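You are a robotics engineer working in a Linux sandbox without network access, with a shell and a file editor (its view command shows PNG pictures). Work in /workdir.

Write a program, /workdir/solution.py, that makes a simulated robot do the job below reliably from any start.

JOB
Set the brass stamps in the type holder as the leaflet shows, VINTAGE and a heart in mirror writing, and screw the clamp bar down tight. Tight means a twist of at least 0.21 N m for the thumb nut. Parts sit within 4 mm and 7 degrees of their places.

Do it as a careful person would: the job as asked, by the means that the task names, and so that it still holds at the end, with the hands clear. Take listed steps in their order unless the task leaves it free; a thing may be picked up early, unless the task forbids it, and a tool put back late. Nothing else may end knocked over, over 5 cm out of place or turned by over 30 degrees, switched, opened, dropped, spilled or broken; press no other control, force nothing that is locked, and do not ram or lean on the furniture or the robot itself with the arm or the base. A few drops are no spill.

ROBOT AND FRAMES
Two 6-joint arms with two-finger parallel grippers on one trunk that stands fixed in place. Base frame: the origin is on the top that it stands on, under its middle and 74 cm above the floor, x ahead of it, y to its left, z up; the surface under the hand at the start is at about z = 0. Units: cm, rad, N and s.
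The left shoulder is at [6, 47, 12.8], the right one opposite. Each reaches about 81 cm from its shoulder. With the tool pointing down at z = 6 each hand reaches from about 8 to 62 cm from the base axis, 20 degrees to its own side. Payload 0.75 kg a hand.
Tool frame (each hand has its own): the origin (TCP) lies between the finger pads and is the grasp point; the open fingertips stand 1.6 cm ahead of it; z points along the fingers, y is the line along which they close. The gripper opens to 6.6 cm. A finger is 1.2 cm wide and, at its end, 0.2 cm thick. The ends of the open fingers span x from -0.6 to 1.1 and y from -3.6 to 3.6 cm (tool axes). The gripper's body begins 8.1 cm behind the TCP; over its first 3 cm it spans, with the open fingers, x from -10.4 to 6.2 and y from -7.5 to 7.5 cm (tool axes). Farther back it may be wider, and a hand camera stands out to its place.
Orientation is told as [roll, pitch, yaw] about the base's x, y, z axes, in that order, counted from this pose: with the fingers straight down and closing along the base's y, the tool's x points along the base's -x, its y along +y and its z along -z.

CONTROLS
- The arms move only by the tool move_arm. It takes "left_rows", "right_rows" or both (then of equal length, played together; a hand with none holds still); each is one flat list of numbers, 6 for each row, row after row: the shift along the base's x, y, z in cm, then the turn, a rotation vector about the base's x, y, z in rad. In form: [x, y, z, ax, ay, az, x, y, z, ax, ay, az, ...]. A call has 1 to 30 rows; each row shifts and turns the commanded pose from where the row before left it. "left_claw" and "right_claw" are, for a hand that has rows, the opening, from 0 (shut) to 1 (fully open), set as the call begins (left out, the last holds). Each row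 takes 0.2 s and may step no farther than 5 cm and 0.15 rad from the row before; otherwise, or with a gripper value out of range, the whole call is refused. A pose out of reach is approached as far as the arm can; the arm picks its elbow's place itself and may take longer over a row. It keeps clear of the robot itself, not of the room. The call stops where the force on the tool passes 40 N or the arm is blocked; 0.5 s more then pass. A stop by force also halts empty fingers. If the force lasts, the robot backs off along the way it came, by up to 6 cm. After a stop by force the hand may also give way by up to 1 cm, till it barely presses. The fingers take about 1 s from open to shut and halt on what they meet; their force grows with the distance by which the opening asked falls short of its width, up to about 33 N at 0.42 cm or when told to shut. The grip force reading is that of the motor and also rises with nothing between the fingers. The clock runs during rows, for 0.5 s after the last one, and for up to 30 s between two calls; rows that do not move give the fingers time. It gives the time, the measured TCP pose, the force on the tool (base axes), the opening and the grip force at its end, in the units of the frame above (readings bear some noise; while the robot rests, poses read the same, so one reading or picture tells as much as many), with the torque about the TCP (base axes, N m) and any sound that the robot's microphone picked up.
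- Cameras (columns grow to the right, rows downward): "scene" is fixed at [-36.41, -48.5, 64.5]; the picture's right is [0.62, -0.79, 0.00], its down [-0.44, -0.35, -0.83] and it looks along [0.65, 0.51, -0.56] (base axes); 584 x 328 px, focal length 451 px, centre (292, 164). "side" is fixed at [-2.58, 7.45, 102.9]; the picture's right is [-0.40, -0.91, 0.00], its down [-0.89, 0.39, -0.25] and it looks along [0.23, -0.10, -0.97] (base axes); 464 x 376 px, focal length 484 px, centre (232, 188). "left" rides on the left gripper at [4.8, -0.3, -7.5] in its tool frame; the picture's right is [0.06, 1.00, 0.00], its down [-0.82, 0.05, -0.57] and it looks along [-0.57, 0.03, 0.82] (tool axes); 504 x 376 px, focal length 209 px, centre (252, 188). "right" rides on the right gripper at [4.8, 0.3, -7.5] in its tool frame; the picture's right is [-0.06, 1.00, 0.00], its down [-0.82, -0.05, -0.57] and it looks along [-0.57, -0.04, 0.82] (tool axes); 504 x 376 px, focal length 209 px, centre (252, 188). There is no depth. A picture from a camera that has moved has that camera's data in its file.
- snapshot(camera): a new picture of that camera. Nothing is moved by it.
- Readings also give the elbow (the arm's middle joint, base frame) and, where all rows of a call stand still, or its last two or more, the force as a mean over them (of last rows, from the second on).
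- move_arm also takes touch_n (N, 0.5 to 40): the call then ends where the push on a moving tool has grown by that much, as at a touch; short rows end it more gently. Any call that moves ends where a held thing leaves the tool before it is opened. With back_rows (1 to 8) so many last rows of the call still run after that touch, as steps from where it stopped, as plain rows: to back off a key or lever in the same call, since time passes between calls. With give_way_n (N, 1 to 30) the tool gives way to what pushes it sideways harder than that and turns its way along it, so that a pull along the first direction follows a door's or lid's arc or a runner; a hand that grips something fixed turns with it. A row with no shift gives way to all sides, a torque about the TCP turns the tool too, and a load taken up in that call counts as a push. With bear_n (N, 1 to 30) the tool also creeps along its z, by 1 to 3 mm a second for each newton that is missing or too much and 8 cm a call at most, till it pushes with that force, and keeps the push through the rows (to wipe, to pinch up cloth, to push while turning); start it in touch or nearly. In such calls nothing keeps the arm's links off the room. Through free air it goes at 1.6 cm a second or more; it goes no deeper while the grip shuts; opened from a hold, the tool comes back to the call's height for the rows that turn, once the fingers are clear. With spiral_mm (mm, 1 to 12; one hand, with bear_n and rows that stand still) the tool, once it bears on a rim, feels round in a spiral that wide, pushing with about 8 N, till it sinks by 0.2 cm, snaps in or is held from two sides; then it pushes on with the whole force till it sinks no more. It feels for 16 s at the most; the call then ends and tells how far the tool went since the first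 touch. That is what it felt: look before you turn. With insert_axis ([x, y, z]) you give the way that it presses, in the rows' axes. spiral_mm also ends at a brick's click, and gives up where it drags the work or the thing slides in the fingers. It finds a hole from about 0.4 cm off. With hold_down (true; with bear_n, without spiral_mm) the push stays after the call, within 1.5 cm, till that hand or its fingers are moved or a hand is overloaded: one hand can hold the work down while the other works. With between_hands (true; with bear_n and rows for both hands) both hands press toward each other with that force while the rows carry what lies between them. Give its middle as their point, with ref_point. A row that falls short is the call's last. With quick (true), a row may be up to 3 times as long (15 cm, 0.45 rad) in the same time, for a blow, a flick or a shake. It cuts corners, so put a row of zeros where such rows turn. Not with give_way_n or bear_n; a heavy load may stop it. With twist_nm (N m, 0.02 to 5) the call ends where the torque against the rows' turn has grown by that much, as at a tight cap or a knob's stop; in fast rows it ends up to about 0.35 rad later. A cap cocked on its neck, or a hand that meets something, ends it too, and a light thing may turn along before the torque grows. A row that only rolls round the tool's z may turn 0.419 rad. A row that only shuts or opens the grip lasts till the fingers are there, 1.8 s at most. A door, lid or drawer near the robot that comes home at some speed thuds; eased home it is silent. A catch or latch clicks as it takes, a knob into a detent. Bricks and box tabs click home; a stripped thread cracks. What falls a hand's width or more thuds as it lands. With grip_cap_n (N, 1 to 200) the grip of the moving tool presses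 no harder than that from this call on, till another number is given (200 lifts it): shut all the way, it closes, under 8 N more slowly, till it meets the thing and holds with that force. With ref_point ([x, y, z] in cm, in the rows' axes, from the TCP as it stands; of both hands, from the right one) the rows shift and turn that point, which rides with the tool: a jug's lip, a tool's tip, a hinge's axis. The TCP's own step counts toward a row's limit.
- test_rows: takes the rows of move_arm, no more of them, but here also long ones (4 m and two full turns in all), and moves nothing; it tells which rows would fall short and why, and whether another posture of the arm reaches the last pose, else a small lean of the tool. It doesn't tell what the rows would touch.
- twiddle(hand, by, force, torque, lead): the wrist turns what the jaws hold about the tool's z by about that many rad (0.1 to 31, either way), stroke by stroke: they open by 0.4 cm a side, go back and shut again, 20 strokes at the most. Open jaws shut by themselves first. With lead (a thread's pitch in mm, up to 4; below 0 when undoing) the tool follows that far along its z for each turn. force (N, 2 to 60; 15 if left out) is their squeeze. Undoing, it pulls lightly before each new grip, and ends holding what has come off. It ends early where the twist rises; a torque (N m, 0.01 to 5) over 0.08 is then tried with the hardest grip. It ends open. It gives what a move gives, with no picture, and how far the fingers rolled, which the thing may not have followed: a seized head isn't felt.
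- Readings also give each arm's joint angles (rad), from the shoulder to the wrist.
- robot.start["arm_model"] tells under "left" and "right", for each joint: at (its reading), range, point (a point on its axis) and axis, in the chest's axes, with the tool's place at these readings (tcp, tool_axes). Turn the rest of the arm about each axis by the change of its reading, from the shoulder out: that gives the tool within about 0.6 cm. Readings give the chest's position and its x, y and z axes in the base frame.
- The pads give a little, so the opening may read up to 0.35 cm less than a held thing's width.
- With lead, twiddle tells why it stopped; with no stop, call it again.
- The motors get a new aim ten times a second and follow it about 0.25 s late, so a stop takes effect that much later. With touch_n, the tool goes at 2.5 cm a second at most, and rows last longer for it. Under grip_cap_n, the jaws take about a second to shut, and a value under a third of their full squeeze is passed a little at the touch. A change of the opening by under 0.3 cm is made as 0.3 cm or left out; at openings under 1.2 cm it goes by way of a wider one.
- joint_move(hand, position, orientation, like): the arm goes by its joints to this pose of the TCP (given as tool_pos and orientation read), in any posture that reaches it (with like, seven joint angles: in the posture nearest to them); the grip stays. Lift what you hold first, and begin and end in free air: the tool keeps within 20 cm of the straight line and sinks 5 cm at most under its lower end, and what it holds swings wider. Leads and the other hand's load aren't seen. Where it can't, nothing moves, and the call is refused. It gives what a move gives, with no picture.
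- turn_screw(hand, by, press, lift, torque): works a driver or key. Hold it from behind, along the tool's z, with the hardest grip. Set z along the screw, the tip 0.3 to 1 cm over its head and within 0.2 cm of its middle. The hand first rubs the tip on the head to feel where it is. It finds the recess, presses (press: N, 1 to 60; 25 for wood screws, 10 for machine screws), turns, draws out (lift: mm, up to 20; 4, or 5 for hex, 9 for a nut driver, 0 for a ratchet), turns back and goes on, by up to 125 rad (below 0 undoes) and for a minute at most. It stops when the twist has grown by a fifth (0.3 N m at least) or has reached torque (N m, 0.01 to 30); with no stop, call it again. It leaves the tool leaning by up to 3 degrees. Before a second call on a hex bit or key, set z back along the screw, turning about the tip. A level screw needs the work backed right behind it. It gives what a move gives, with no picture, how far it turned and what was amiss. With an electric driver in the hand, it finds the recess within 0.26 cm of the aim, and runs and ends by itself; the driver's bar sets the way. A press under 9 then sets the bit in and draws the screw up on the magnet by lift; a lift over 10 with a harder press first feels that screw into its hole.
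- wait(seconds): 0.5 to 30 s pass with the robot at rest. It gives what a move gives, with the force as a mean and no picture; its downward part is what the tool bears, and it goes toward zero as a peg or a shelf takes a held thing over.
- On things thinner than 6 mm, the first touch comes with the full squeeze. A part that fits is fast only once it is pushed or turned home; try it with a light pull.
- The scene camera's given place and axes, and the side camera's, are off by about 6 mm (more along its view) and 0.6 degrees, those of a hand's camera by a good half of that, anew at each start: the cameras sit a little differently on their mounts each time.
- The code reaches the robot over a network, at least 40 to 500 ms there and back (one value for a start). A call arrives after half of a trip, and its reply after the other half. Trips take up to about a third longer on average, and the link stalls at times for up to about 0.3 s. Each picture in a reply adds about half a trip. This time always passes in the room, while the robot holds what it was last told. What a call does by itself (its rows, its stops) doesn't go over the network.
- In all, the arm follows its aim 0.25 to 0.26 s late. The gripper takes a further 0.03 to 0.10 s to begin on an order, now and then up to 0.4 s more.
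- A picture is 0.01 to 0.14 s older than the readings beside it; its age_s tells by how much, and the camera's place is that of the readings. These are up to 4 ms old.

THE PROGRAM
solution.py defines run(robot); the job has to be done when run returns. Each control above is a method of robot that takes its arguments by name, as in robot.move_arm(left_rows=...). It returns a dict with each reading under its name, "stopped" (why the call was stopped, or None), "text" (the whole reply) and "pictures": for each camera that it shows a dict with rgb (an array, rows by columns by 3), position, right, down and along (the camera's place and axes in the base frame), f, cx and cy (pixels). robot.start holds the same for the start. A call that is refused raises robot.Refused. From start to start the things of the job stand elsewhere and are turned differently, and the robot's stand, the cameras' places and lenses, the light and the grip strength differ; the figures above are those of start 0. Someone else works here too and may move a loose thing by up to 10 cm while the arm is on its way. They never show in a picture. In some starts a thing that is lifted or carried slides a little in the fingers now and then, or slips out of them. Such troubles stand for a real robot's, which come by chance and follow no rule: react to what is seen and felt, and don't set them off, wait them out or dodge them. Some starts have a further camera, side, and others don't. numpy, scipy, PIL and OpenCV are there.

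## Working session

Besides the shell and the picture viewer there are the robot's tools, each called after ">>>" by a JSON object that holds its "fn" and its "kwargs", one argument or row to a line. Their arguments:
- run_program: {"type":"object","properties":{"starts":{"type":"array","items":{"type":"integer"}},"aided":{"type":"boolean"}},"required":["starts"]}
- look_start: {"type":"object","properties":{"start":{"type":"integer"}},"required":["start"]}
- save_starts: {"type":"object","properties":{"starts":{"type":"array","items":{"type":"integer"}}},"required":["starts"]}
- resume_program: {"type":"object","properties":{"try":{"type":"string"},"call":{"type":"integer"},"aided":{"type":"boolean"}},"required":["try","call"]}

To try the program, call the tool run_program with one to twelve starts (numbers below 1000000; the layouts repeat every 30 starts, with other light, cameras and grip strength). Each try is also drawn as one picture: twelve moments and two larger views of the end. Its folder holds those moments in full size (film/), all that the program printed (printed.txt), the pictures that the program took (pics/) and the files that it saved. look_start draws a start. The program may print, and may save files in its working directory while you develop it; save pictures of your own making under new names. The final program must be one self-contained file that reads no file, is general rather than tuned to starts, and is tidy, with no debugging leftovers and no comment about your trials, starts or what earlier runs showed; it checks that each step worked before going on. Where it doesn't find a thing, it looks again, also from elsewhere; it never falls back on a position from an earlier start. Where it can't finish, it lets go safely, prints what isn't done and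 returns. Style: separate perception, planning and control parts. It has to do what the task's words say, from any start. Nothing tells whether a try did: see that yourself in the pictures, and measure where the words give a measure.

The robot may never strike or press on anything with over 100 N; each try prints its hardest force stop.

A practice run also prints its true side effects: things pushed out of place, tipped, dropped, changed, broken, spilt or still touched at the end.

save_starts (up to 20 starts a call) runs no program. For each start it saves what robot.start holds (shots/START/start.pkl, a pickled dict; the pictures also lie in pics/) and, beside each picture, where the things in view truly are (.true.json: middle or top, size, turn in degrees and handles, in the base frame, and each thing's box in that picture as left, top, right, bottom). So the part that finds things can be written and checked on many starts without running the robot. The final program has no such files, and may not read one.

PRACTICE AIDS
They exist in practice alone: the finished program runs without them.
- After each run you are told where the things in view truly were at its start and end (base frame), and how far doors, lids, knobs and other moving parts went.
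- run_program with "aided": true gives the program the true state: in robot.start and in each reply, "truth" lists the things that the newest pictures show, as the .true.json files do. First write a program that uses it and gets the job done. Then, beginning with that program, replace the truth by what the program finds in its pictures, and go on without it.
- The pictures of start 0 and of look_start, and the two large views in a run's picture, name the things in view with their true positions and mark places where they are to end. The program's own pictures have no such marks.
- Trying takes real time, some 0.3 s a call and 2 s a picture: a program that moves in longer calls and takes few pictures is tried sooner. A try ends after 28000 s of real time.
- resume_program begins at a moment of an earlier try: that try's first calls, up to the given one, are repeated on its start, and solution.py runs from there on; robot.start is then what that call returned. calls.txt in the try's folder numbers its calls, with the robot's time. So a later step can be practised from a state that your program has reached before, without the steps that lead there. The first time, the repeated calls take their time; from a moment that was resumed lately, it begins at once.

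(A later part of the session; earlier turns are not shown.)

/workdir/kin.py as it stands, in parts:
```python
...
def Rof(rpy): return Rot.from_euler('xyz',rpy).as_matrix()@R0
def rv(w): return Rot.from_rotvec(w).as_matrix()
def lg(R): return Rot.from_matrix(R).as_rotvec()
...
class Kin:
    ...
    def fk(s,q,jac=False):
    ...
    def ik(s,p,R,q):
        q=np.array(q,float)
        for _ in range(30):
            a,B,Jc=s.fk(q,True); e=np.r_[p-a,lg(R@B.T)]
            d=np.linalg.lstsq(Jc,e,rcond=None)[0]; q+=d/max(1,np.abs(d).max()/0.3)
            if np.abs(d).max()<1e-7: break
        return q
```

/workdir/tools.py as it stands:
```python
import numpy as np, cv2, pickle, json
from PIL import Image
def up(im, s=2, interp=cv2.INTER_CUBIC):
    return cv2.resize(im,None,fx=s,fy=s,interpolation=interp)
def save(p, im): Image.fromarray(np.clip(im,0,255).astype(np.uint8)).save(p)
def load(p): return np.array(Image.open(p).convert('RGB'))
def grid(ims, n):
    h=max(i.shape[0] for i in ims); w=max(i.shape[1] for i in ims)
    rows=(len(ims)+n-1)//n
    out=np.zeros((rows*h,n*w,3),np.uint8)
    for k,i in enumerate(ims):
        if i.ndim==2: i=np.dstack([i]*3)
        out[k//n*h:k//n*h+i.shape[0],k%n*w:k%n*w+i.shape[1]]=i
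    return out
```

View /workdir/runs/003_start0/film.png

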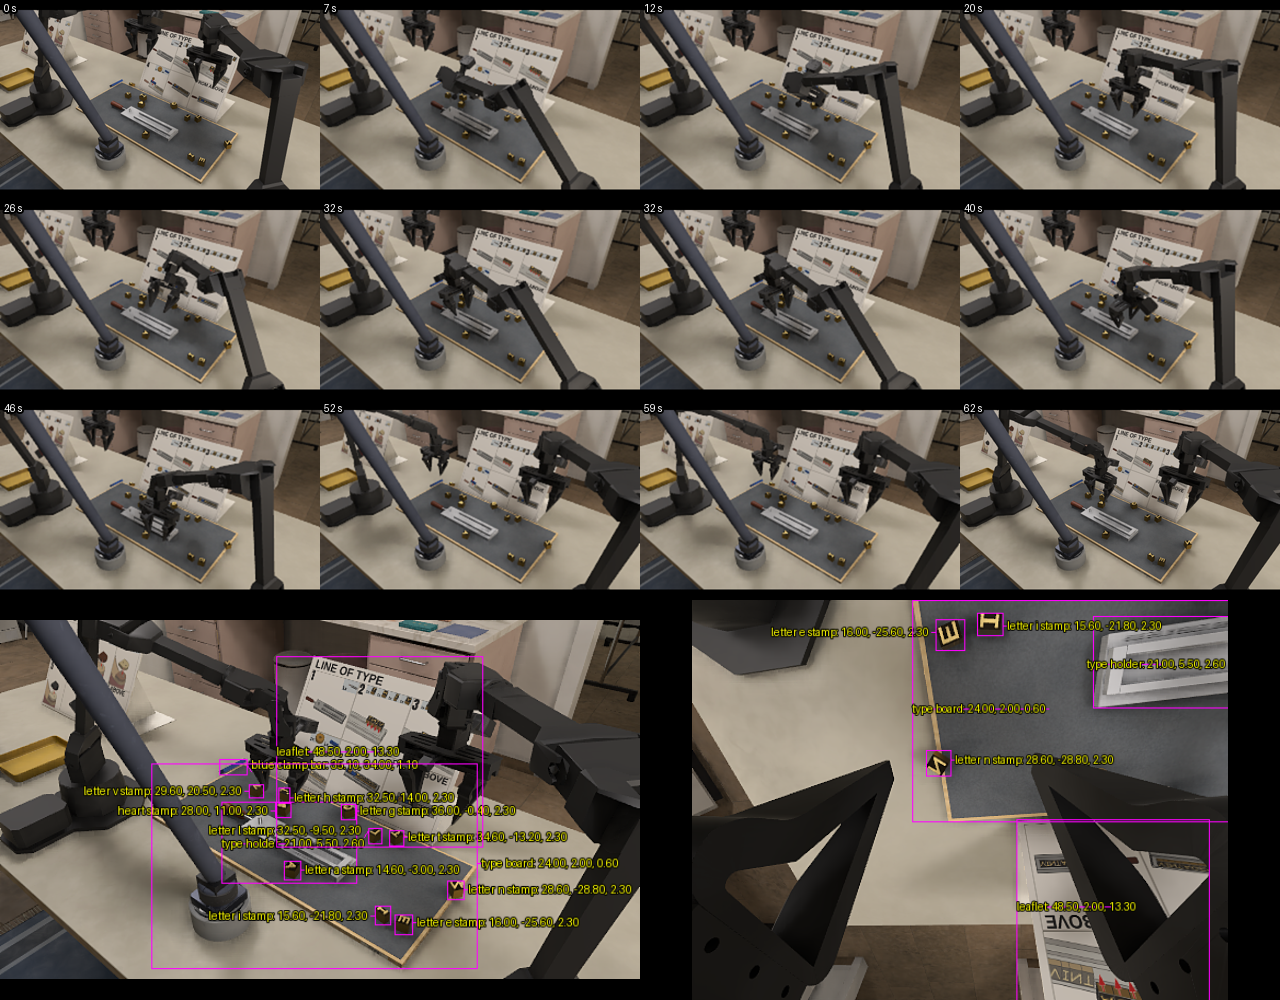

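```bash
cd /workdir; cat > explib.py <<'EOF'
import numpy as np, pickle, time
from kin import *
LOG=[]
class Arm:
    def __init__(s,robot,h):
        s.r=robot; s.h=h; s.last=robot.start; s.K=Kin(robot.start,h)
        s.p=np.array(robot.start[h+'_tool_pos']); s.R=Rof(robot.start[h+'_orientation'])
    def q(s): return np.array(s.last[s.h+'_joint angles'])[J]
    def ok(s,p,R):
        q=s.q(); p0,R0_=s.p,s.R; w=lg(R@R0_.T)
        for a in np.linspace(0.1,1,10):
            q=s.K.ik(p0+a*(np.array(p)-p0),rv(w*a)@R0_,q)
            if np.linalg.norm(s.K.fk(q)[0]-(p0+a*(np.array(p)-p0)))>0.01 or (q<s.K.rng[:,0]+0.1).any() or (q>s.K.rng[:,1]-0.1).any() or q[2]<0.45: return False
        return True
    def go(s,p,R,claw=None,step=3.0,tag=None,still=0,**kw):
        if np.ndim(R)==1: R=Rof(R)
        p=np.array(p,float)
        d=p-s.p; w=lg(R@s.R.T)
        n=int(max(1,np.ceil(np.linalg.norm(d)/step),np.ceil(np.linalg.norm(w)/0.14)))
        rows=list(np.r_[d/n,w/n])*n+[0]*6*still
        a={s.h+'_rows':[float(x) for x in rows]}
        if claw is not None: a[s.h+'_claw']=claw
        r=s.r.move_arm(**a,**kw); s.p=p; s.R=R; s.last=r
        if 'out of reach' in r['text'] or r['stopped']: print('!!',r['stopped'],[l for l in r['text'].split('\n') if ': [' not in l])
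        r=dict(r); r['cmd']=(s.h,p,R); r['tag']=tag
        LOG.append(r)
        return r
    def snap(s,tag=None):
        r=dict(s.r.snapshot(camera=s.h)); r['read']=s.last; r['tag']=tag; r['hand']=s.h; LOG.append(r); return r
def dump(robot): pickle.dump((robot.start,LOG),open('log.pkl','wb'))
EOF
cat > solution.py <<'EOF'
import sys; sys.path.insert(0,'/workdir')
from explib import *
def run(robot):
    rng=np.random.default_rng(1)
    A={h:Arm(robot,h) for h in('left','right')}
    T={t['name']:t for t in robot.start['truth']}
    hc=np.array(T['type holder']['centre'])
    park={'left':[28,42,18],'right':[28,-42,18]}
    for h in A:
        A[h].go(A[h].p*[1,1,0]+[0,0,24],[0,0,0]); A[h].go(park[h],[0,0,0])
    for h,sg in (('left',1),('right',-1)):
        a=A[h]
        a.go([32,sg*44,8],[0,0.35,0])
        for c in (1,0.85,0.7,0.55,0.4,0.3,0.2,0.0,0.33,1):
            a.go(a.p,a.R,claw=c,still=2); a.snap('finger')
        a.go(park[h],[0,0,0])
        n=0
        for i in range(400):
            p=np.array([hc[0]+rng.uniform(-4,6),hc[1]-4+rng.uniform(-14,14)+sg*4,rng.uniform(8,16)])
            R=Rot.from_euler('z',rng.uniform(-2.6,2.6)).as_matrix()@Rof([rng.uniform(-.15,.15),rng.uniform(-.1,.4),0])
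            if not a.ok(p,R): continue
            a.go(p,R); a.snap('view'); n+=1
            if n>=22: break
        R=Rof([0,0,-sg*0.8])
        a.go(a.p,Rof([0,0,0]) if a.ok(a.p,Rof([0,0,0])) else Rof([0,0,-sg*1.0]))
        p0=np.array([hc[0],sg*2,8]); a.go(p0,R,tag='db')
        if h=='right':
            for ax in range(3):
                for d in [0.2]*6+[-0.2]*12+[0.2]*6:
                    p=a.p.copy(); p[ax]+=d; a.go(p,R,tag='db')
            for k in range(4): a.go(a.p,R,still=9,tag='db')
        a.go(a.p+[0,0,10],R); a.go(park[h],[0,0,0])
    dump(robot)
EOF
```

```text
(no output)
```

>>> {"fn": "run_program", "kwargs": {
  "starts": [0,10],
  "aided": true
}}

```text
start 0: the program ran to its end; ended at 324 s after 220 calls; force stops 0; side effects: none; picture: runs/004_start0/film.png
truly, at the start (base frame, cm): type holder middle [21.0, 5.5, 2.6], turned -90.0 degrees; letter v stamp middle [29.6, 20.5, 2.3], turned -176.0 degrees; letter i stamp middle [15.6, -21.8, 2.3], turned -9.0 degrees; letter n stamp middle [28.6, -28.8, 2.3], turned 141.0 degrees; letter t stamp middle [34.6, -13.2, 2.3], turned 75.0 degrees; letter a stamp middle [14.6, -3.0, 2.3], turned -165.0 degrees; letter g stamp middle [36.0, -0.4, 2.3], turned -28.0 degrees; letter e stamp middle [16.0, -25.6, 2.3], turned 12.0 degrees; heart stamp middle [28.0, 11.0, 2.3], turned 102.0 degrees; blue clamp bar middle [35.1, 34.0, 1.1], turned 177.0 degrees; thumb nut middle [39.0, 26.9, 1.2], turned -171.0 degrees; letter l stamp middle [32.5, -9.5, 2.3], turned -94.0 degrees; letter h stamp middle [32.5, 14.0, 2.3], turned -90.0 degrees; leaflet middle [48.5, 2.0, 13.3], turned -90.0 degrees; type board middle [24.0, 2.0, 0.6], turned -90.0 degrees
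truly, at the end (base frame, cm): type holder middle [21.0, 5.5, 2.6], turned -90.0 degrees; letter v stamp middle [29.6, 20.5, 2.3], turned -176.0 degrees; letter i stamp middle [15.6, -21.8, 2.3], turned -9.0 degrees; letter n stamp middle [28.6, -28.8, 2.3], turned 141.0 degrees; letter t stamp middle [34.6, -13.2, 2.3], turned 75.0 degrees; letter a stamp middle [14.6, -3.0, 2.3], turned -165.0 degrees; letter g stamp middle [36.0, -0.4, 2.3], turned -28.0 degrees; letter e stamp middle [16.0, -25.6, 2.3], turned 12.0 degrees; heart stamp middle [28.0, 11.0, 2.3], turned 102.0 degrees; blue clamp bar middle [35.1, 34.0, 1.1], turned 177.0 degrees; thumb nut middle [39.0, 26.9, 1.2], turned -171.0 degrees; letter h stamp middle [32.5, 14.0, 2.3], turned -90.0 degrees; letter l stamp middle [32.5, -9.5, 2.3], turned -94.0 degrees; type board middle [24.0, 2.0, 0.6], turned -90.0 degrees

start 10: the program ran to its end; ended at 325 s after 220 calls; force stops 0; side effects: none; picture: runs/004_start10/film.png
truly, at the start (base frame, cm): type holder middle [21.0, 0.5, 2.6], turned -90.0 degrees; letter v stamp middle [28.7, 11.9, 2.3], turned -103.0 degrees; letter i stamp middle [11.2, -23.6, 2.3], turned -9.0 degrees; letter n stamp middle [16.1, -19.8, 2.3], turned 89.0 degrees; letter t stamp middle [30.2, -1.8, 2.3], turned 77.0 degrees; letter a stamp middle [13.3, -9.9, 2.3], turned 143.0 degrees; letter g stamp middle [32.0, -20.0, 2.3], turned -94.0 degrees; letter e stamp middle [13.2, 2.4, 2.3], turned 124.0 degrees; heart stamp middle [27.8, -8.9, 2.3], turned -73.0 degrees; blue clamp bar middle [13.2, 10.8, 1.6], turned 63.0 degrees; thumb nut middle [27.6, 26.6, 1.7], turned -31.0 degrees; leaflet middle [48.5, -3.0, 13.3], turned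 -90.0 degrees; letter h stamp middle [32.5, 9.0, 2.3], turned -90.0 degrees; letter l stamp middle [32.5, -14.5, 2.3], turned -94.0 degrees; type board middle [24.0, -3.0, 0.6], turned -90.0 degrees
truly, at the end (base frame, cm): type holder middle [21.0, 0.5, 2.6], turned -90.0 degrees; letter v stamp middle [28.7, 11.9, 2.3], turned -103.0 degrees; letter i stamp middle [11.2, -23.6, 2.3], turned -9.0 degrees; letter n stamp middle [16.1, -19.8, 2.3], turned 89.0 degrees; letter t stamp middle [30.2, -1.8, 2.3], turned 77.0 degrees; letter a stamp middle [13.3, -9.9, 2.3], turned 143.0 degrees; letter g stamp middle [32.0, -20.0, 2.3], turned -94.0 degrees; letter e stamp middle [13.2, 2.4, 2.3], turned 124.0 degrees; heart stamp middle [27.8, -8.9, 2.3], turned -73.0 degrees; blue clamp bar middle [13.2, 10.8, 1.6], turned 63.0 degrees; thumb nut middle [27.6, 26.6, 1.7], turned -31.0 degrees; letter l stamp middle [32.5, -14.5, 2.3], turned -94.0 degrees; letter h stamp middle [32.5, 9.0, 2.3], turned -90.0 degrees; type board middle [24.0, -3.0, 0.6], turned -90.0 degrees; leaflet middle [34.9, 84.0, 13.3], turned -90.0 degrees; leaflet middle [48.5, -3.0, 13.3], turned -90.0 degrees
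```

```bash
cd /workdir; ls runs; cat runs/*_start10/printed.txt | head
```

```text
003_start0
004_start0
004_start10
```

```bash
cd /workdir; cat > tmp/db.py <<'EOF'
import sys; sys.path.insert(0,'/workdir')
from kin import *
import pickle
np.set_printoptions(precision=1,suppress=True,linewidth=200)
for run in ['004_start0']:
    S,L=pickle.load(open(f'runs/{run}/log.pkl','rb'))
    K={h:Kin(S,h) for h in('left','right')}
    for r in L:
        if 'cmd' in r and r['tag']=='db' and r['cmd'][0]=='right':
            h,p,R=r['cmd']; q=np.array(r[h+'_joint angles'])[J]
            qm=K[h].ik(r[h+'_tool_pos'],Rof(r[h+'_orientation']),q); qc=K[h].ik(p,R,q)
            print(r['clock'],p*10,(r[h+'_tool_pos']-p)*10,'qc',qc*1000,'e',(qm-qc)*1000,r[h+'_wrist_force'])
EOF
python3 tmp/db.py
```

```text
228.8 [210. -20.  80.] [-5.9 -6.6 -2.3] qc [1249.1  466.2 1407.5    0.4 1268.6  448.2] e [  5.1 -21.   42.7   6.1 -16.8   2.1] [-2.2, -4.6, -0.9]
229.9 [212. -20.  80.] [-5.2 -6.2 -2.1] qc [1245.1  468.4 1404.     0.4 1270.   444.2] e [  2.3 -20.4  41.2   9.8 -17.4  -3.8] [-2.0, -5.6, 0.0]
231.0 [214. -20.  80.] [-5.  -5.3 -2.9] qc [1241.1  470.5 1400.4    0.4 1271.4  440.2] e [  2.5 -16.6  37.7   9.8 -17.7  -5.6] [-0.8, -4.6, -0.7]
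232.1 [216. -20.  80.] [-5.6 -5.7 -2.9] qc [1237.1  472.7 1396.8    0.4 1272.8  436.2] e [  3.3 -18.6  40.9   9.8 -18.9  -4.7] [-1.7, -4.7, -1.1]
233.2 [218. -20.  80.] [-5.5 -5.6 -2.7] qc [1233.2  474.9 1393.1    0.4 1274.3  432.3] e [  3.2 -18.4  40.    9.8 -18.1  -5.9] [-2.4, -5.3, -0.6]
234.2 [220. -20.  80.] [-6.1 -5.7 -2.4] qc [1229.2  477.2 1389.4    0.4 1275.8  428.3] e [  4.2 -19.8  41.2   9.7 -18.   -4.8] [-2.1, -4.5, 0.3]
235.3 [222. -20.  80.] [-5.9 -6.4 -2.6] qc [1225.3  479.4 1385.6    0.4 1277.3  424.4] e [  2.9 -20.4  43.   10.6 -17.2  -5.3] [-2.8, -3.6, -0.9]
236.4 [220. -20.  80.] [-3.8 -6.2 -2.3] qc [1229.2  477.2 1389.4    0.4 1275.8  428.3] e [ -0.7 -18.9  39.5   9.7 -17.   -8.7] [-1.7, -4.1, -0.4]
237.5 [218. -20.  80.] [-1.8 -6.2 -2.3] qc [1233.2  474.9 1393.1    0.4 1274.3  432.3] e [ -4.7 -16.7  35.7   9.7 -15.5 -12.7] [-0.6, -0.9, -0.3]
238.6 [216. -20.  80.] [ 0.2 -6.1 -2.3] qc [1237.1  472.7 1396.8    0.4 1272.8  436.2] e [ -8.6 -14.2  31.6   9.7 -13.9 -14.6] [0.1, -1.0, -0.5]
239.7 [214. -20.  80.] [ 1.4 -5.5 -2.5] qc [1241.1  470.5 1400.4    0.4 1271.4  440.2] e [-10.2 -12.   28.7   8.9 -15.  -13.9] [1.8, 1.6, 0.3]
240.8 [212. -20.  80.] [ 1.8 -4.6 -3.2] qc [1245.1  468.4 1404.     0.4 1270.   444.2] e [-11.1  -8.6  25.5  10.8 -16.1 -15.5] [1.7, 1.8, 0.8]
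241.8 [210. -20.  80.] [ 1.7 -4.6 -3.8] qc [1249.1  466.2 1407.5    0.4 1268.6  448.2] e [-10.9  -8.1  26.7  10.8 -17.9 -15.3] [1.1, 2.5, 0.6]
242.9 [208. -20.  80.] [ 1.3 -4.6 -5. ] qc [1253.1  464.2 1411.     0.4 1267.2  452.2] e [-10.   -4.3  24.7  10.7 -15.2 -14.4] [0.3, 3.1, 0.8]
244.0 [206. -20.  80.] [ 1.6 -4.4 -5.3] qc [1257.1  462.1 1414.4    0.4 1265.9  456.2] e [ -9.7  -2.5  22.8   8.9 -14.3 -11.5] [1.5, 4.0, 0.3]
245.0 [204. -20.  80.] [ 1.2 -5.  -6.7] qc [1261.1  460.1 1417.8    0.4 1264.5  460.2] e [ -9.5  -1.2  25.6   9.3 -15.3 -13.4] [1.5, 4.8, -0.5]
246.1 [202. -20.  80.] [ 1.3 -5.3 -8.4] qc [1265.1  458.  1421.1    0.4 1263.2  464.2] e [-10.2   1.1  27.9  10.3 -18.1 -14.6] [0.9, 4.9, -0.3]
247.2 [200. -20.  80.] [ 1.3 -5.5 -9.1] qc [1269.2  456.1 1424.3    0.4 1261.9  468.3] e [-10.7   2.4  28.2  11.2 -17.9 -15.4] [1.8, 4.5, -0.5]
248.3 [198. -20.  80.] [ 0.4 -4.9 -9.6] qc [1273.3  454.1 1427.6    0.4 1260.7  472.3] e [ -7.9   5.1  25.5   9.9 -16.3 -12.2] [2.1, 5.2, -0.7]
249.4 [200. -20.  80.] [-1.7 -4.9 -9.9] qc [1269.2  456.1 1424.3    0.4 1261.9  468.3] e [ -3.7   3.4  29.4   9.9 -18.4  -7.9] [1.3, 4.7, -1.1]
250.5 [202. -20.  80.] [-3.7 -5.  -9.9] qc [1265.1  458.  1421.1    0.4 1263.2  464.2] e [  0.1   1.7  32.2  10.4 -18.6  -6.3] [0.6, 2.3, -0.3]
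251.5 [204. -20.  80.] [ -6.   -5.8 -10. ] qc [1261.1  460.1 1417.8    0.4 1264.5  460.2] e [  4.9  -1.8  38.3   8.9 -19.5  -3.1] [-1.3, -1.5, -1.5]
252.6 [206. -20.  80.] [-5.3 -6.4 -9.9] qc [1257.1  462.1 1414.4    0.4 1265.9  456.2] e [  2.6  -2.   38.3   9.7 -17.4  -5.6] [-1.7, -0.7, -1.5]
253.7 [208. -20.  80.] [-6.  -6.2 -8.9] qc [1253.1  464.2 1411.     0.4 1267.2  452.2] e [  3.7  -5.   39.8  10.6 -18.5  -4.7] [-0.1, -2.8, -1.3]
254.8 [210. -20.  80.] [-5.4 -6.3 -7.8] qc [1249.1  466.2 1407.5    0.4 1268.6  448.2] e [  2.8  -7.3  39.5   9.7 -17.8  -3.3] [-1.2, -2.3, -1.1]
255.8 [210. -18.  80.] [-4.3 -6.2 -4.8] qc [1250.4  472.6 1397.     0.4 1272.8  449.5] e [  0.6 -13.7  39.6   9.7 -18.1  -7.5] [-2.7, -2.9, -0.2]
256.9 [210. -16.  80.] [-3.7 -6.5 -2.6] qc [1251.7  479.  1386.4    0.4 1277.   450.8] e [ -0.8 -19.5  41.5   9.8 -18.7  -7.9] [-1.9, -4.3, -1.1]
258.0 [210. -14.  80.] [-3.  -6.7 -2.2] qc [1253.   485.4 1375.7    0.4 1281.3  452.1] e [ -2.3 -20.   40.9   9.8 -17.7  -9.3] [-1.1, -4.4, 0.3]
259.1 [210. -12.  80.] [-2.7 -7.  -1.8] qc [1254.3  491.8 1364.9    0.4 1285.6  453.4] e [ -3.1 -21.2  41.6   9.8 -17.2 -10. ] [-1.7, -5.2, 0.8]
260.1 [210. -10.  80.] [-2.  -7.5 -1.8] qc [1255.6  498.3 1354.     0.4 1290.   454.7] e [ -4.8 -22.2  43.4   9.8 -17.9 -11.7] [-1.6, -4.3, 0.0]
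261.2 [210.  -8.  80.] [-1.1 -6.6 -3. ] qc [1256.9  504.9 1343.     0.4 1294.5  456. ] e [ -6.  -17.3  39.5   9.8 -18.9 -11.8] [-1.3, -5.0, -0.8]
262.3 [210. -10.  80.] [-1.1 -4.5 -3. ] qc [1255.6  498.3 1354.     0.4 1290.   454.7] e [ -4.6 -10.4  28.    9.8 -14.2 -10.5] [0.0, -1.8, 0.3]
263.4 [210. -12.  80.] [-1.3 -3.2 -4.8] qc [1254.3  491.8 1364.9    0.4 1285.6  453.4] e [ -3.4  -4.5  24.3   9.8 -16.5  -9.3] [2.0, 2.7, 0.9]
264.5 [210. -14.  80.] [-2.  -3.2 -7.8] qc [1253.   485.4 1375.7    0.4 1281.3  452.1] e [ -1.4   2.3  23.5   8.3 -16.2  -7. ] [1.0, 4.6, -0.4]
265.6 [210. -16.  80.] [-2.5 -3.1 -9.8] qc [1251.7  479.  1386.4    0.4 1277.   450.8] e [ -0.9   7.7  21.6   9.6 -14.8  -6.9] [2.3, 4.9, -0.3]
266.6 [210. -18.  80.] [ -3.3  -3.1 -10.6] qc [1250.4  472.6 1397.     0.4 1272.8  449.5] e [  0.3   9.1  22.2  10.5 -15.   -6. ] [1.3, 5.8, 0.0]
267.7 [210. -20.  80.] [-4.  -3.2 -9.8] qc [1249.1  466.2 1407.5    0.4 1268.6  448.2] e [  2.4   6.3  24.    8.7 -15.4  -3.4] [1.4, 5.4, 0.5]
268.8 [210. -22.  80.] [-3.7 -2.9 -9.6] qc [1247.7  459.9 1417.9    0.4 1264.5  446.8] e [  1.5   7.8  21.   10.  -13.3  -6.8] [1.0, 5.7, 0.3]
269.9 [210. -24.  80.] [-4.3 -3.2 -9.3] qc [1246.4  453.7 1428.3    0.4 1260.4  445.5] e [  2.5   6.   22.9  10.1 -13.5  -5.8] [1.9, 5.8, -0.6]
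271.0 [210. -26.  80.] [-4.8 -3.2 -9.1] qc [1245.   447.4 1438.6    0.4 1256.4  444.1] e [  3.5   5.3  23.4  10.1 -13.3  -4.8] [1.8, 4.5, -0.8]
272.1 [210. -28.  80.] [-3.8 -3.7 -8.7] qc [1243.6  441.2 1448.7    0.4 1252.4  442.7] e [  1.1   4.5  23.4  10.  -12.5  -7.2] [1.5, 5.4, -0.5]
273.1 [210. -30.  80.] [-4.4 -4.  -8.9] qc [1242.3  435.1 1458.8    0.4 1248.4  441.3] e [  2.1   3.3  26.2  10.  -14.   -6.2] [1.0, 6.3, 0.8]
274.2 [210. -32.  80.] [-4.4 -3.5 -9. ] qc [1240.9  428.9 1468.9    0.4 1244.6  440. ] e [  2.5   5.   23.7  10.  -13.3  -5.9] [1.4, 5.2, -0.6]
275.3 [210. -30.  80.] [-4.4 -5.6 -9. ] qc [1242.3  435.1 1458.8    0.4 1248.4  441.3] e [  1.   -1.4  34.3  10.  -17.4  -7.4] [0.4, 1.8, -1.0]
276.4 [210. -28.  80.] [-3.9 -7.  -7.7] qc [1243.6  441.2 1448.7    0.4 1252.4  442.7] e [ -1.   -6.8  38.4  10.  -16.2  -9.3] [-0.6, -2.3, -0.4]
277.5 [210. -26.  80.] [-3.2 -7.2 -5.4] qc [1245.   447.4 1438.6    0.4 1256.4  444.1] e [ -2.6 -13.8  41.7  10.2 -19.1 -10.9] [-1.4, -2.2, -1.1]
278.6 [210. -24.  80.] [-2.7 -7.  -2.4] qc [1246.4  453.7 1428.3    0.4 1260.4  445.5] e [ -2.9 -20.8  42.7   8.9 -20.2 -10.8] [-2.1, -4.7, -0.4]
279.7 [210. -22.  80.] [-2.  -7.5 -2.7] qc [1247.7  459.9 1417.9    0.4 1264.5  446.8] e [ -4.7 -21.5  44.8   8.9 -21.8 -12.6] [-0.9, -4.0, -0.5]
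280.8 [210. -20.  80.] [-1.5 -7.8 -3. ] qc [1249.1  466.2 1407.5    0.4 1268.6  448.2] e [ -5.9 -21.7  46.3   8.9 -23.1 -13.7] [-1.5, -5.4, -0.9]
281.8 [210. -20.  82.] [-1.1 -7.2 -2.9] qc [1249.1  464.2 1403.9    0.4 1274.2  448.2] e [ -6.6 -18.5  40.6   9.8 -18.8 -12.7] [-1.4, -5.2, -1.4]
282.9 [210. -20.  84.] [-1.  -6.3 -3.3] qc [1249.1  462.2 1400.3    0.4 1279.8  448.2] e [ -6.2 -15.2  36.7   9.8 -18.  -12.2] [-0.2, -4.4, -0.7]
284.0 [210. -20.  86.] [-1.1 -6.5 -5.3] qc [1249.1  460.2 1396.7    0.4 1285.5  448.2] e [ -6.5 -12.8  39.6  10.7 -21.6 -12.7] [-0.4, -2.7, 0.1]
285.0 [210. -20.  88.] [-1.1 -7.  -5.7] qc [1249.1  458.2 1393.     0.4 1291.2  448.2] e [ -6.6 -11.7  39.2  10.1 -18.7 -12.6] [-1.2, -3.0, -1.0]
286.1 [210. -20.  90.] [-1.3 -7.4 -7.6] qc [1249.1  456.3 1389.2    0.4 1296.9  448.2] e [ -6.5  -9.9  42.8  10.  -21.9 -12.4] [-0.5, -1.2, -2.2]
287.2 [210. -20.  92.] [-1.2 -7.  -7.9] qc [1249.1  454.4 1385.4    0.4 1302.6  448.2] e [ -6.8  -7.2  39.4  10.9 -19.3 -12.9] [-0.7, -4.0, -1.0]
288.4 [210. -20.  90.] [-1.1 -6.5 -5.9] qc [1249.1  456.3 1389.2    0.4 1296.9  448.2] e [ -6.3  -8.6  34.7  10.  -15.1 -12.1] [-0.9, -0.7, -0.1]
289.5 [210. -20.  88.] [-0.7 -5.6 -4. ] qc [1249.1  458.2 1393.     0.4 1291.2  448.2] e [ -6.7 -11.   32.1  10.6 -15.9 -12.8] [0.4, 1.4, 0.9]
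290.7 [210. -20.  86.] [-0.5 -4.7 -2.1] qc [1249.1  460.2 1396.7    0.4 1285.5  448.2] e [ -6.2 -14.   30.4   9.9 -17.5 -12.1] [0.5, 1.5, 0.6]
291.8 [210. -20.  84.] [-0.1 -3.9  0. ] qc [1249.1  462.2 1400.3    0.4 1279.8  448.2] e [ -6.3 -15.3  25.2   9.5 -14.1 -12.1] [0.5, 0.4, 1.3]
292.9 [210. -20.  82.] [ 0.1 -3.2  1.8] qc [1249.1  464.2 1403.9    0.4 1274.2  448.2] e [ -6.4 -17.   21.8  10.1 -12.6 -12.5] [-0.2, 1.2, 1.3]
293.9 [210. -20.  80.] [ 0.1 -3.3  2.3] qc [1249.1  466.2 1407.5    0.4 1268.6  448.2] e [ -6.1 -19.1  23.4   9.2 -14.  -12. ] [0.3, 1.6, 1.9]
295.0 [210. -20.  78.] [-0.1 -3.7  1.8] qc [1249.1  468.3 1411.     0.4 1263.   448.2] e [ -6.  -20.   26.7   9.2 -16.4 -11.9] [0.7, 0.9, 1.8]
296.1 [210. -20.  76.] [-0.3 -4.4  1.6] qc [1249.1  470.5 1414.5    0.4 1257.4  448.2] e [ -6.1 -22.1  31.    9.2 -18.5 -12.1] [0.7, 0.9, 0.5]
297.2 [210. -20.  74.] [ 0.  -3.9  1.9] qc [1249.1  472.7 1417.9    0.4 1251.8  448.2] e [ -6.3 -20.5  27.4   9.2 -16.5 -12.4] [0.4, 0.5, 2.0]
298.3 [210. -20.  72.] [ 0.1 -3.3  1.9] qc [1249.1  474.9 1421.2    0.4 1246.2  448.1] e [ -6.1 -18.6  24.2   9.3 -15.3 -12.2] [0.6, 1.3, 1.2]
299.4 [210. -20.  70.] [ 0.2 -2.8  2. ] qc [1249.1  477.1 1424.5    0.4 1240.7  448.1] e [ -6.  -17.   21.3   9.3 -13.9 -12.1] [1.1, 0.1, 0.3]
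300.4 [210. -20.  68.] [ 0.1 -3.5  2. ] qc [1249.1  479.4 1427.8    0.4 1235.2  448.1] e [ -6.6 -18.1  23.1  10.2 -12.9 -13.1] [0.2, -0.2, 2.1]
301.6 [210. -20.  70.] [ 0.  -3.9  0. ] qc [1249.1  477.1 1424.5    0.4 1240.7  448.1] e [ -7.  -16.   26.7  11.1 -16.7 -13.8] [-1.1, -0.8, 0.8]
302.6 [210. -20.  72.] [-0.3 -4.6 -2.1] qc [1249.1  474.9 1421.2    0.4 1246.2  448.1] e [ -6.3 -13.5  29.9   9.5 -18.4 -12.5] [0.7, -0.6, -0.1]
303.7 [210. -20.  74.] [-0.8 -6.  -4.1] qc [1249.1  472.7 1417.9    0.4 1251.8  448.2] e [ -6.4 -12.6  35.5   9.9 -19.5 -12.7] [-0.9, -2.2, -0.6]
304.8 [210. -20.  76.] [-1.1 -6.9 -6.3] qc [1249.1  470.5 1414.5    0.4 1257.4  448.2] e [ -6.9 -10.1  39.   11.1 -20.6 -13.6] [-0.1, -2.2, -1.0]
305.9 [210. -20.  78.] [-1.5 -7.5 -7.7] qc [1249.1  468.3 1411.     0.4 1263.   448.2] e [ -6.5  -8.   40.5  11.  -19.7 -13.1] [-0.7, -2.5, -1.9]
307.0 [210. -20.  80.] [-1.7 -8.6 -9.7] qc [1249.1  466.2 1407.5    0.4 1268.6  448.2] e [ -7.   -6.   44.2  11.3 -20.  -13.7] [-0.4, -1.5, -1.3]
309.9 [210. -20.  80.] [-1.7 -8.6 -9.7] qc [1249.1  466.2 1407.5    0.4 1268.6  448.2] e [ -6.2  -5.4  43.3   9.4 -18.8 -12.3] [-1.2, -1.4, -1.4]
312.7 [210. -20.  80.] [-1.7 -8.6 -9.6] qc [1249.1  466.2 1407.5    0.4 1268.6  448.2] e [ -6.2  -5.6  43.1   9.4 -18.5 -12.3] [-1.0, -1.2, -1.1]
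315.6 [210. -20.  80.] [-1.7 -8.6 -9.6] qc [1249.1  466.2 1407.5    0.4 1268.6  448.2] e [ -6.2  -5.6  43.1   9.4 -18.5 -12.3] [-0.4, -1.1, -2.0]
318.5 [210. -20.  80.] [-1.7 -8.6 -9.6] qc [1249.1  466.2 1407.5    0.4 1268.6  448.2] e [ -6.2  -5.6  43.1   9.4 -18.5 -12.3] [-0.6, -2.0, -1.9]
```

```bash
cd /workdir; python3 -c "
from tools import *
import pickle
S,L=pickle.load(open('runs/004_start0/log.pkl','rb'))
F=[r for r in L if r['tag']=='finger' and r['hand']=='right']
print([(r['read']['right_width'],r['read']['right_grasp_force']) for r in F])
g=lambda im:(255*(im/255.)**0.5).astype(np.uint8)
save('tmp/a.png',grid([up(g(F[k]['pictures']['right']['rgb']),1.8) for k in (0,3,8,7)],2))
V=[r for r in L if r['tag']=='view' and r['hand']=='right']
save('tmp/b.png',grid([r['pictures']['right']['rgb'] for r in V[:12]],4))
"
```

```text
[(6.6, 0.1), (5.6, 0.1), (4.6, 0.0), (3.6, 0.0), (2.6, 0.1), (2.0, 0.0), (1.3, 0.0), (0.0, 26.1), (2.2, 0.1), (6.55, 0.0)]
```

View /workdir/tmp/a.png

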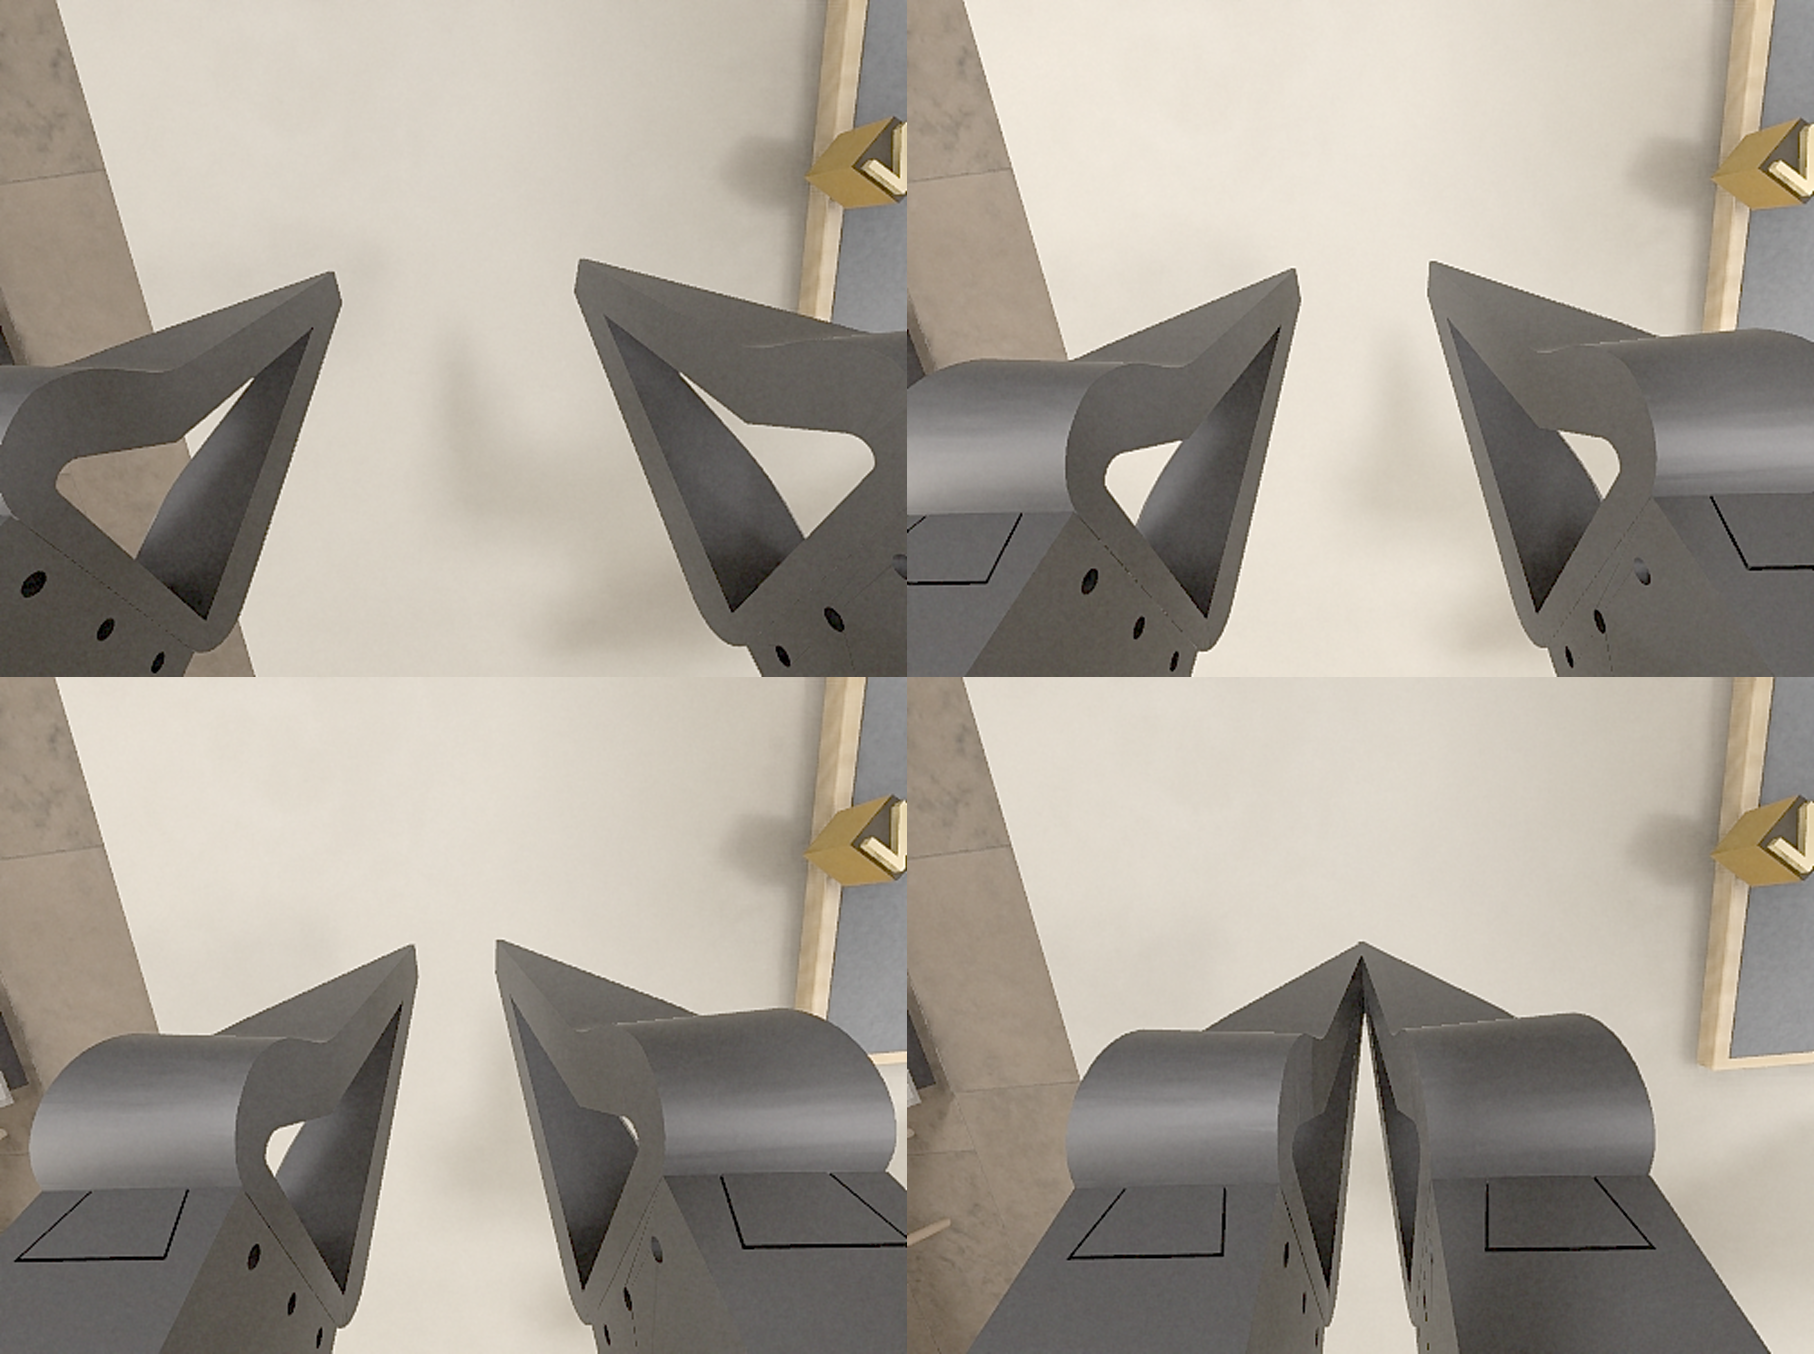

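View /workdir/tmp/b.png

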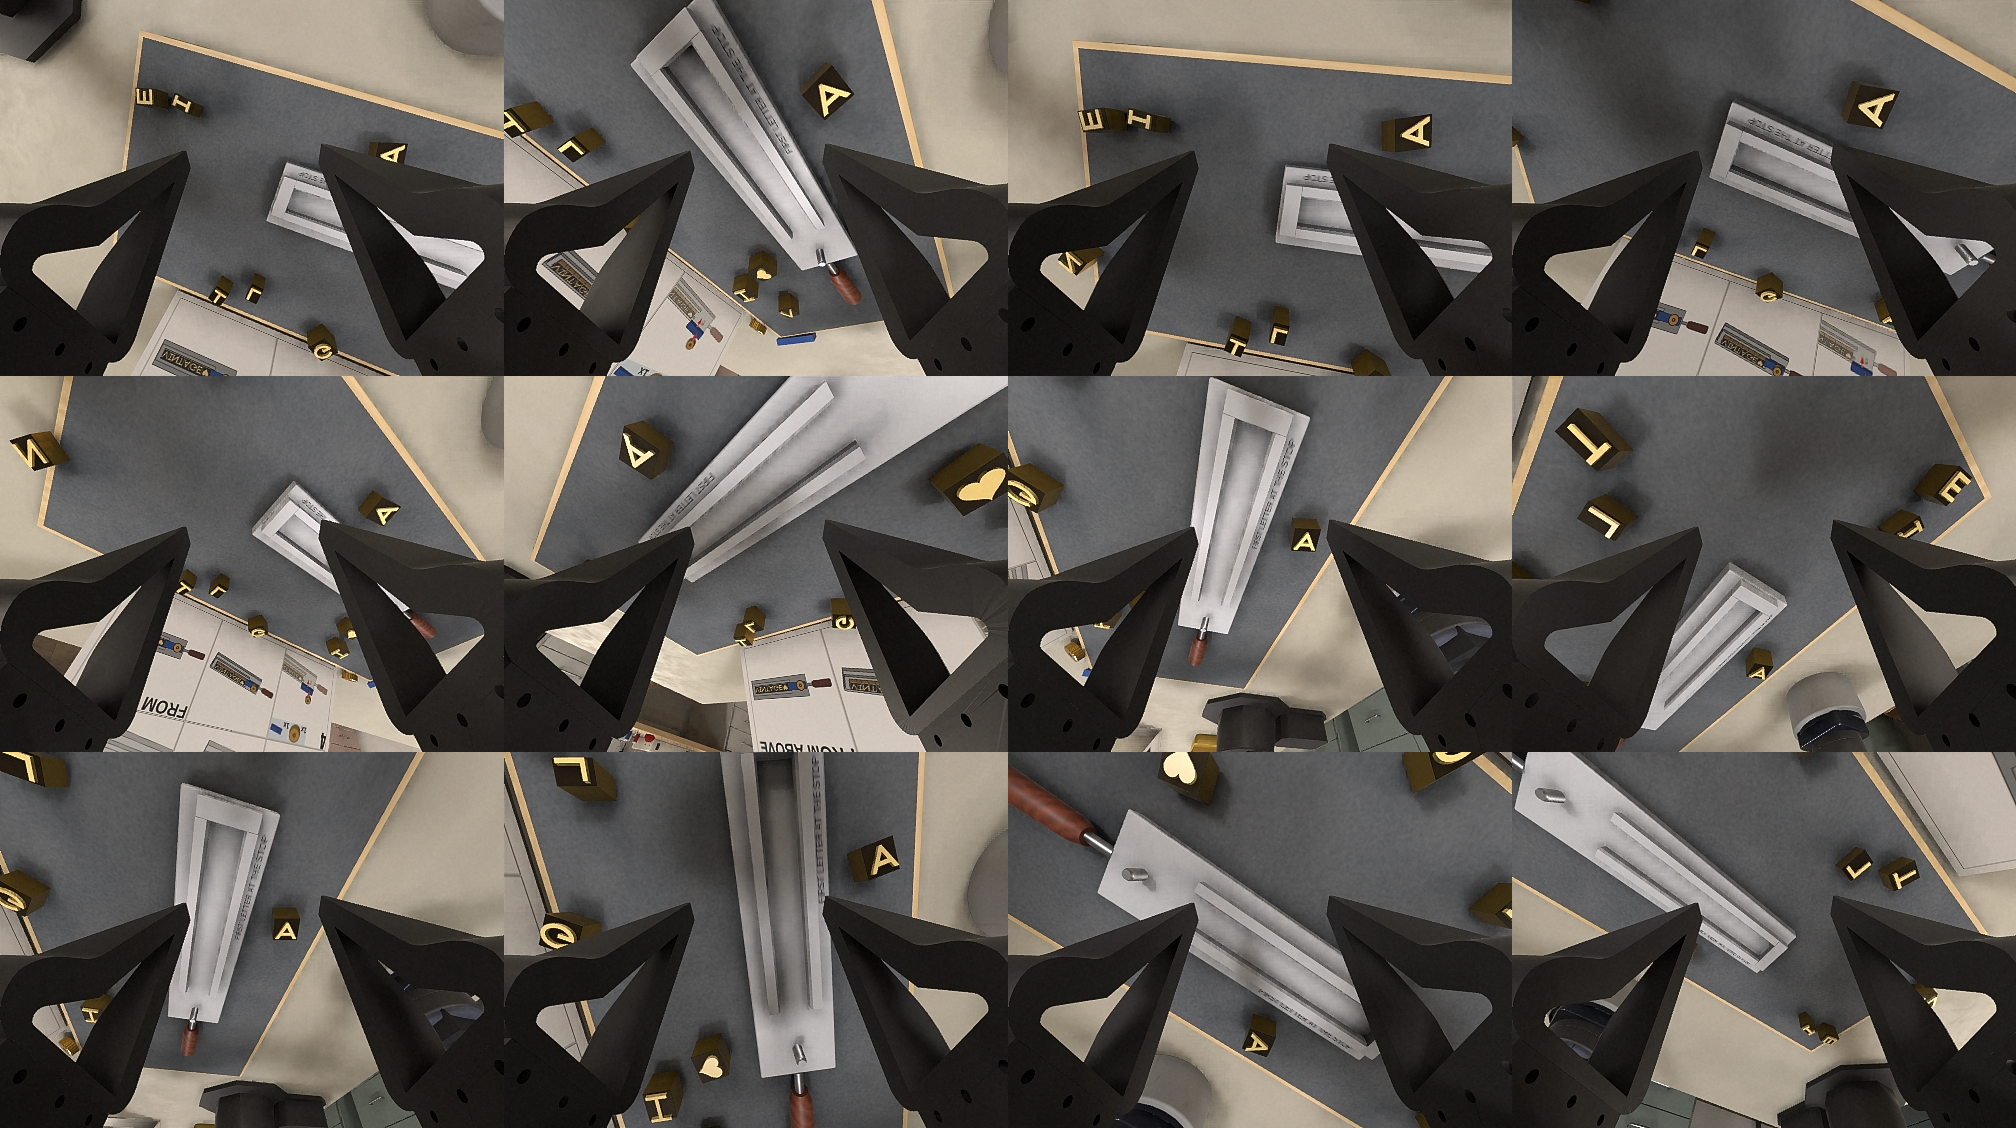

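```bash
cd /workdir; cat > tmp/fing.py <<'EOF'
import sys; sys.path.insert(0,'/workdir')
from kin import *; from tools import *
from scipy.optimize import least_squares
from scipy.ndimage import map_coordinates, gaussian_filter
np.set_printoptions(precision=3,suppress=True,linewidth=200)
def nominal(h):
    s=1 if h=='left' else -1
    a=np.radians(35); ro=s*0.0596
    B=np.array([[0,1,0],[-np.cos(a),0,-np.sin(a)],[-np.sin(a),0,np.cos(a)]]).T
    Rz=rv([0,0,-ro])
    return Rz@np.array([4.8,0,-7.5]), Rz@B
print(nominal('left'),nominal('right'))
inst=[]
for run in ['004_start0','004_start10']:
    S,L=pickle.load(open(f'runs/{run}/log.pkl','rb'))
    for h in ('right','left'):
        F=[r for r in L if r['tag']=='finger' and r['hand']==h]
        inst.append((h,[(r['read'][h+'_width'],r['pictures'][h]['rgb']) for r in F if r['read'][h+'_width']>1]))
def proj(X,h,c):
    p,B=nominal(h); Y=(X-p-c[:3])@(B@rv(c[3:]))
    return 208.9*Y[...,:2]/Y[...,2:]+[252,188]
def tri(obs):
    def res(X): return np.concatenate([proj(np.array([X[0],s*(X[1]+w/2),X[2]]),'right',np.zeros(6))-np.array(uv)/1.8 for s,w,uv in obs])
    r=least_squares(res,[0,0,0]); return r.x,np.abs(r.fun).max()
o=907
print(tri([(-1,6.6,(333,271)),(1,6.6,(582,260)),(-1,3.6,(1296-o,268)),(1,3.6,(1431-o,261))]))
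print(tri([(-1,6.6,(341,301)),(1,6.6,(576,293)),(-1,3.6,(1300-o,298)),(1,3.6,(1428-o,294))]))
print(tri([(-1,6.6,(206,618)),(1,6.6,(732,611)),(-1,3.6,(1206-o,618)),(1,3.6,(1537-o,612))]))
print(tri([(-1,6.6,(312,327)),(1,6.6,(604,316)),(-1,3.6,(1281-o,325)),(1,3.6,(1448-o,317))]))
print(tri([(-1,6.6,(180,440)),(1,6.6,(748,423)),(-1,3.6,(1181-o,440)),(1,3.6,(1543-o,428))]))
print(tri([(-1,6.6,(203,651)),(1,6.6,(738,645)),(-1,3.6,(1204-o,651)),(1,3.6,(1543-o,647))]))
print('bulge in',tri([(-1,6.6,(0,470)),(-1,3.6,(1066-o,470)),(1,3.6,(1656-o,460)),(-1,2.2,(237,1148-677)),(1,2.2,(664,1135-677))]))
print('bulge out',tri([(-1,0,(1067-o,1145-677)),(1,0,(1655-o,1130-677)),(-1,2.2,(30,1150-677)),(1,2.2,(895,1130-677))]))
print('bulge base',tri([(-1,0,(1075-o,1187-677)),(1,0,(1649-o,1175-677)),(-1,2.2,(43,1190-677)),(1,2.2,(882,1173-677))]))
print('bulge top',tri([(-1,0,(1140-o,1030-677)),(1,0,(1580-o,1014-677)),(-1,2.2,(130,1034-677)),(1,2.2,(785,1009-677))]))
EOF
python3 tmp/fing.py
```

```text
(array([ 4.791, -0.286, -7.5  ]), array([[ 0.06 , -0.818, -0.573],
       [ 0.998,  0.049,  0.034],
       [ 0.   , -0.574,  0.819]])) (array([ 4.791,  0.286, -7.5  ]), array([[-0.06 , -0.818, -0.573],
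       [ 0.998, -0.049, -0.034],
       [ 0.   , -0.574,  0.819]]))
(array([0.501, 0.106, 2.163]), np.float64(2.7575710349563565))
(array([-0.463,  0.084,  2.124]), np.float64(2.046916219801801))
(array([-2.054,  0.771, -5.186]), np.float64(1.6723321511983613))
(array([-0.189,  0.292,  0.356]), np.float64(2.082564432216458))
(array([ 0.457,  0.899, -3.742]), np.float64(3.2171003047359363))
(array([-2.448,  0.82 , -5.495]), np.float64(1.6968098834079797))
bulge in (array([ 1.917,  0.869, -5.352]), np.float64(5.293609610904639))
bulge out (array([ 2.135,  2.512, -5.51 ]), np.float64(6.413916853466105))
bulge base (array([ 1.748,  2.521, -5.658]), np.float64(4.866271900827357))
bulge top (array([ 2.367,  2.471, -4.156]), np.float64(6.491451098360216))
```

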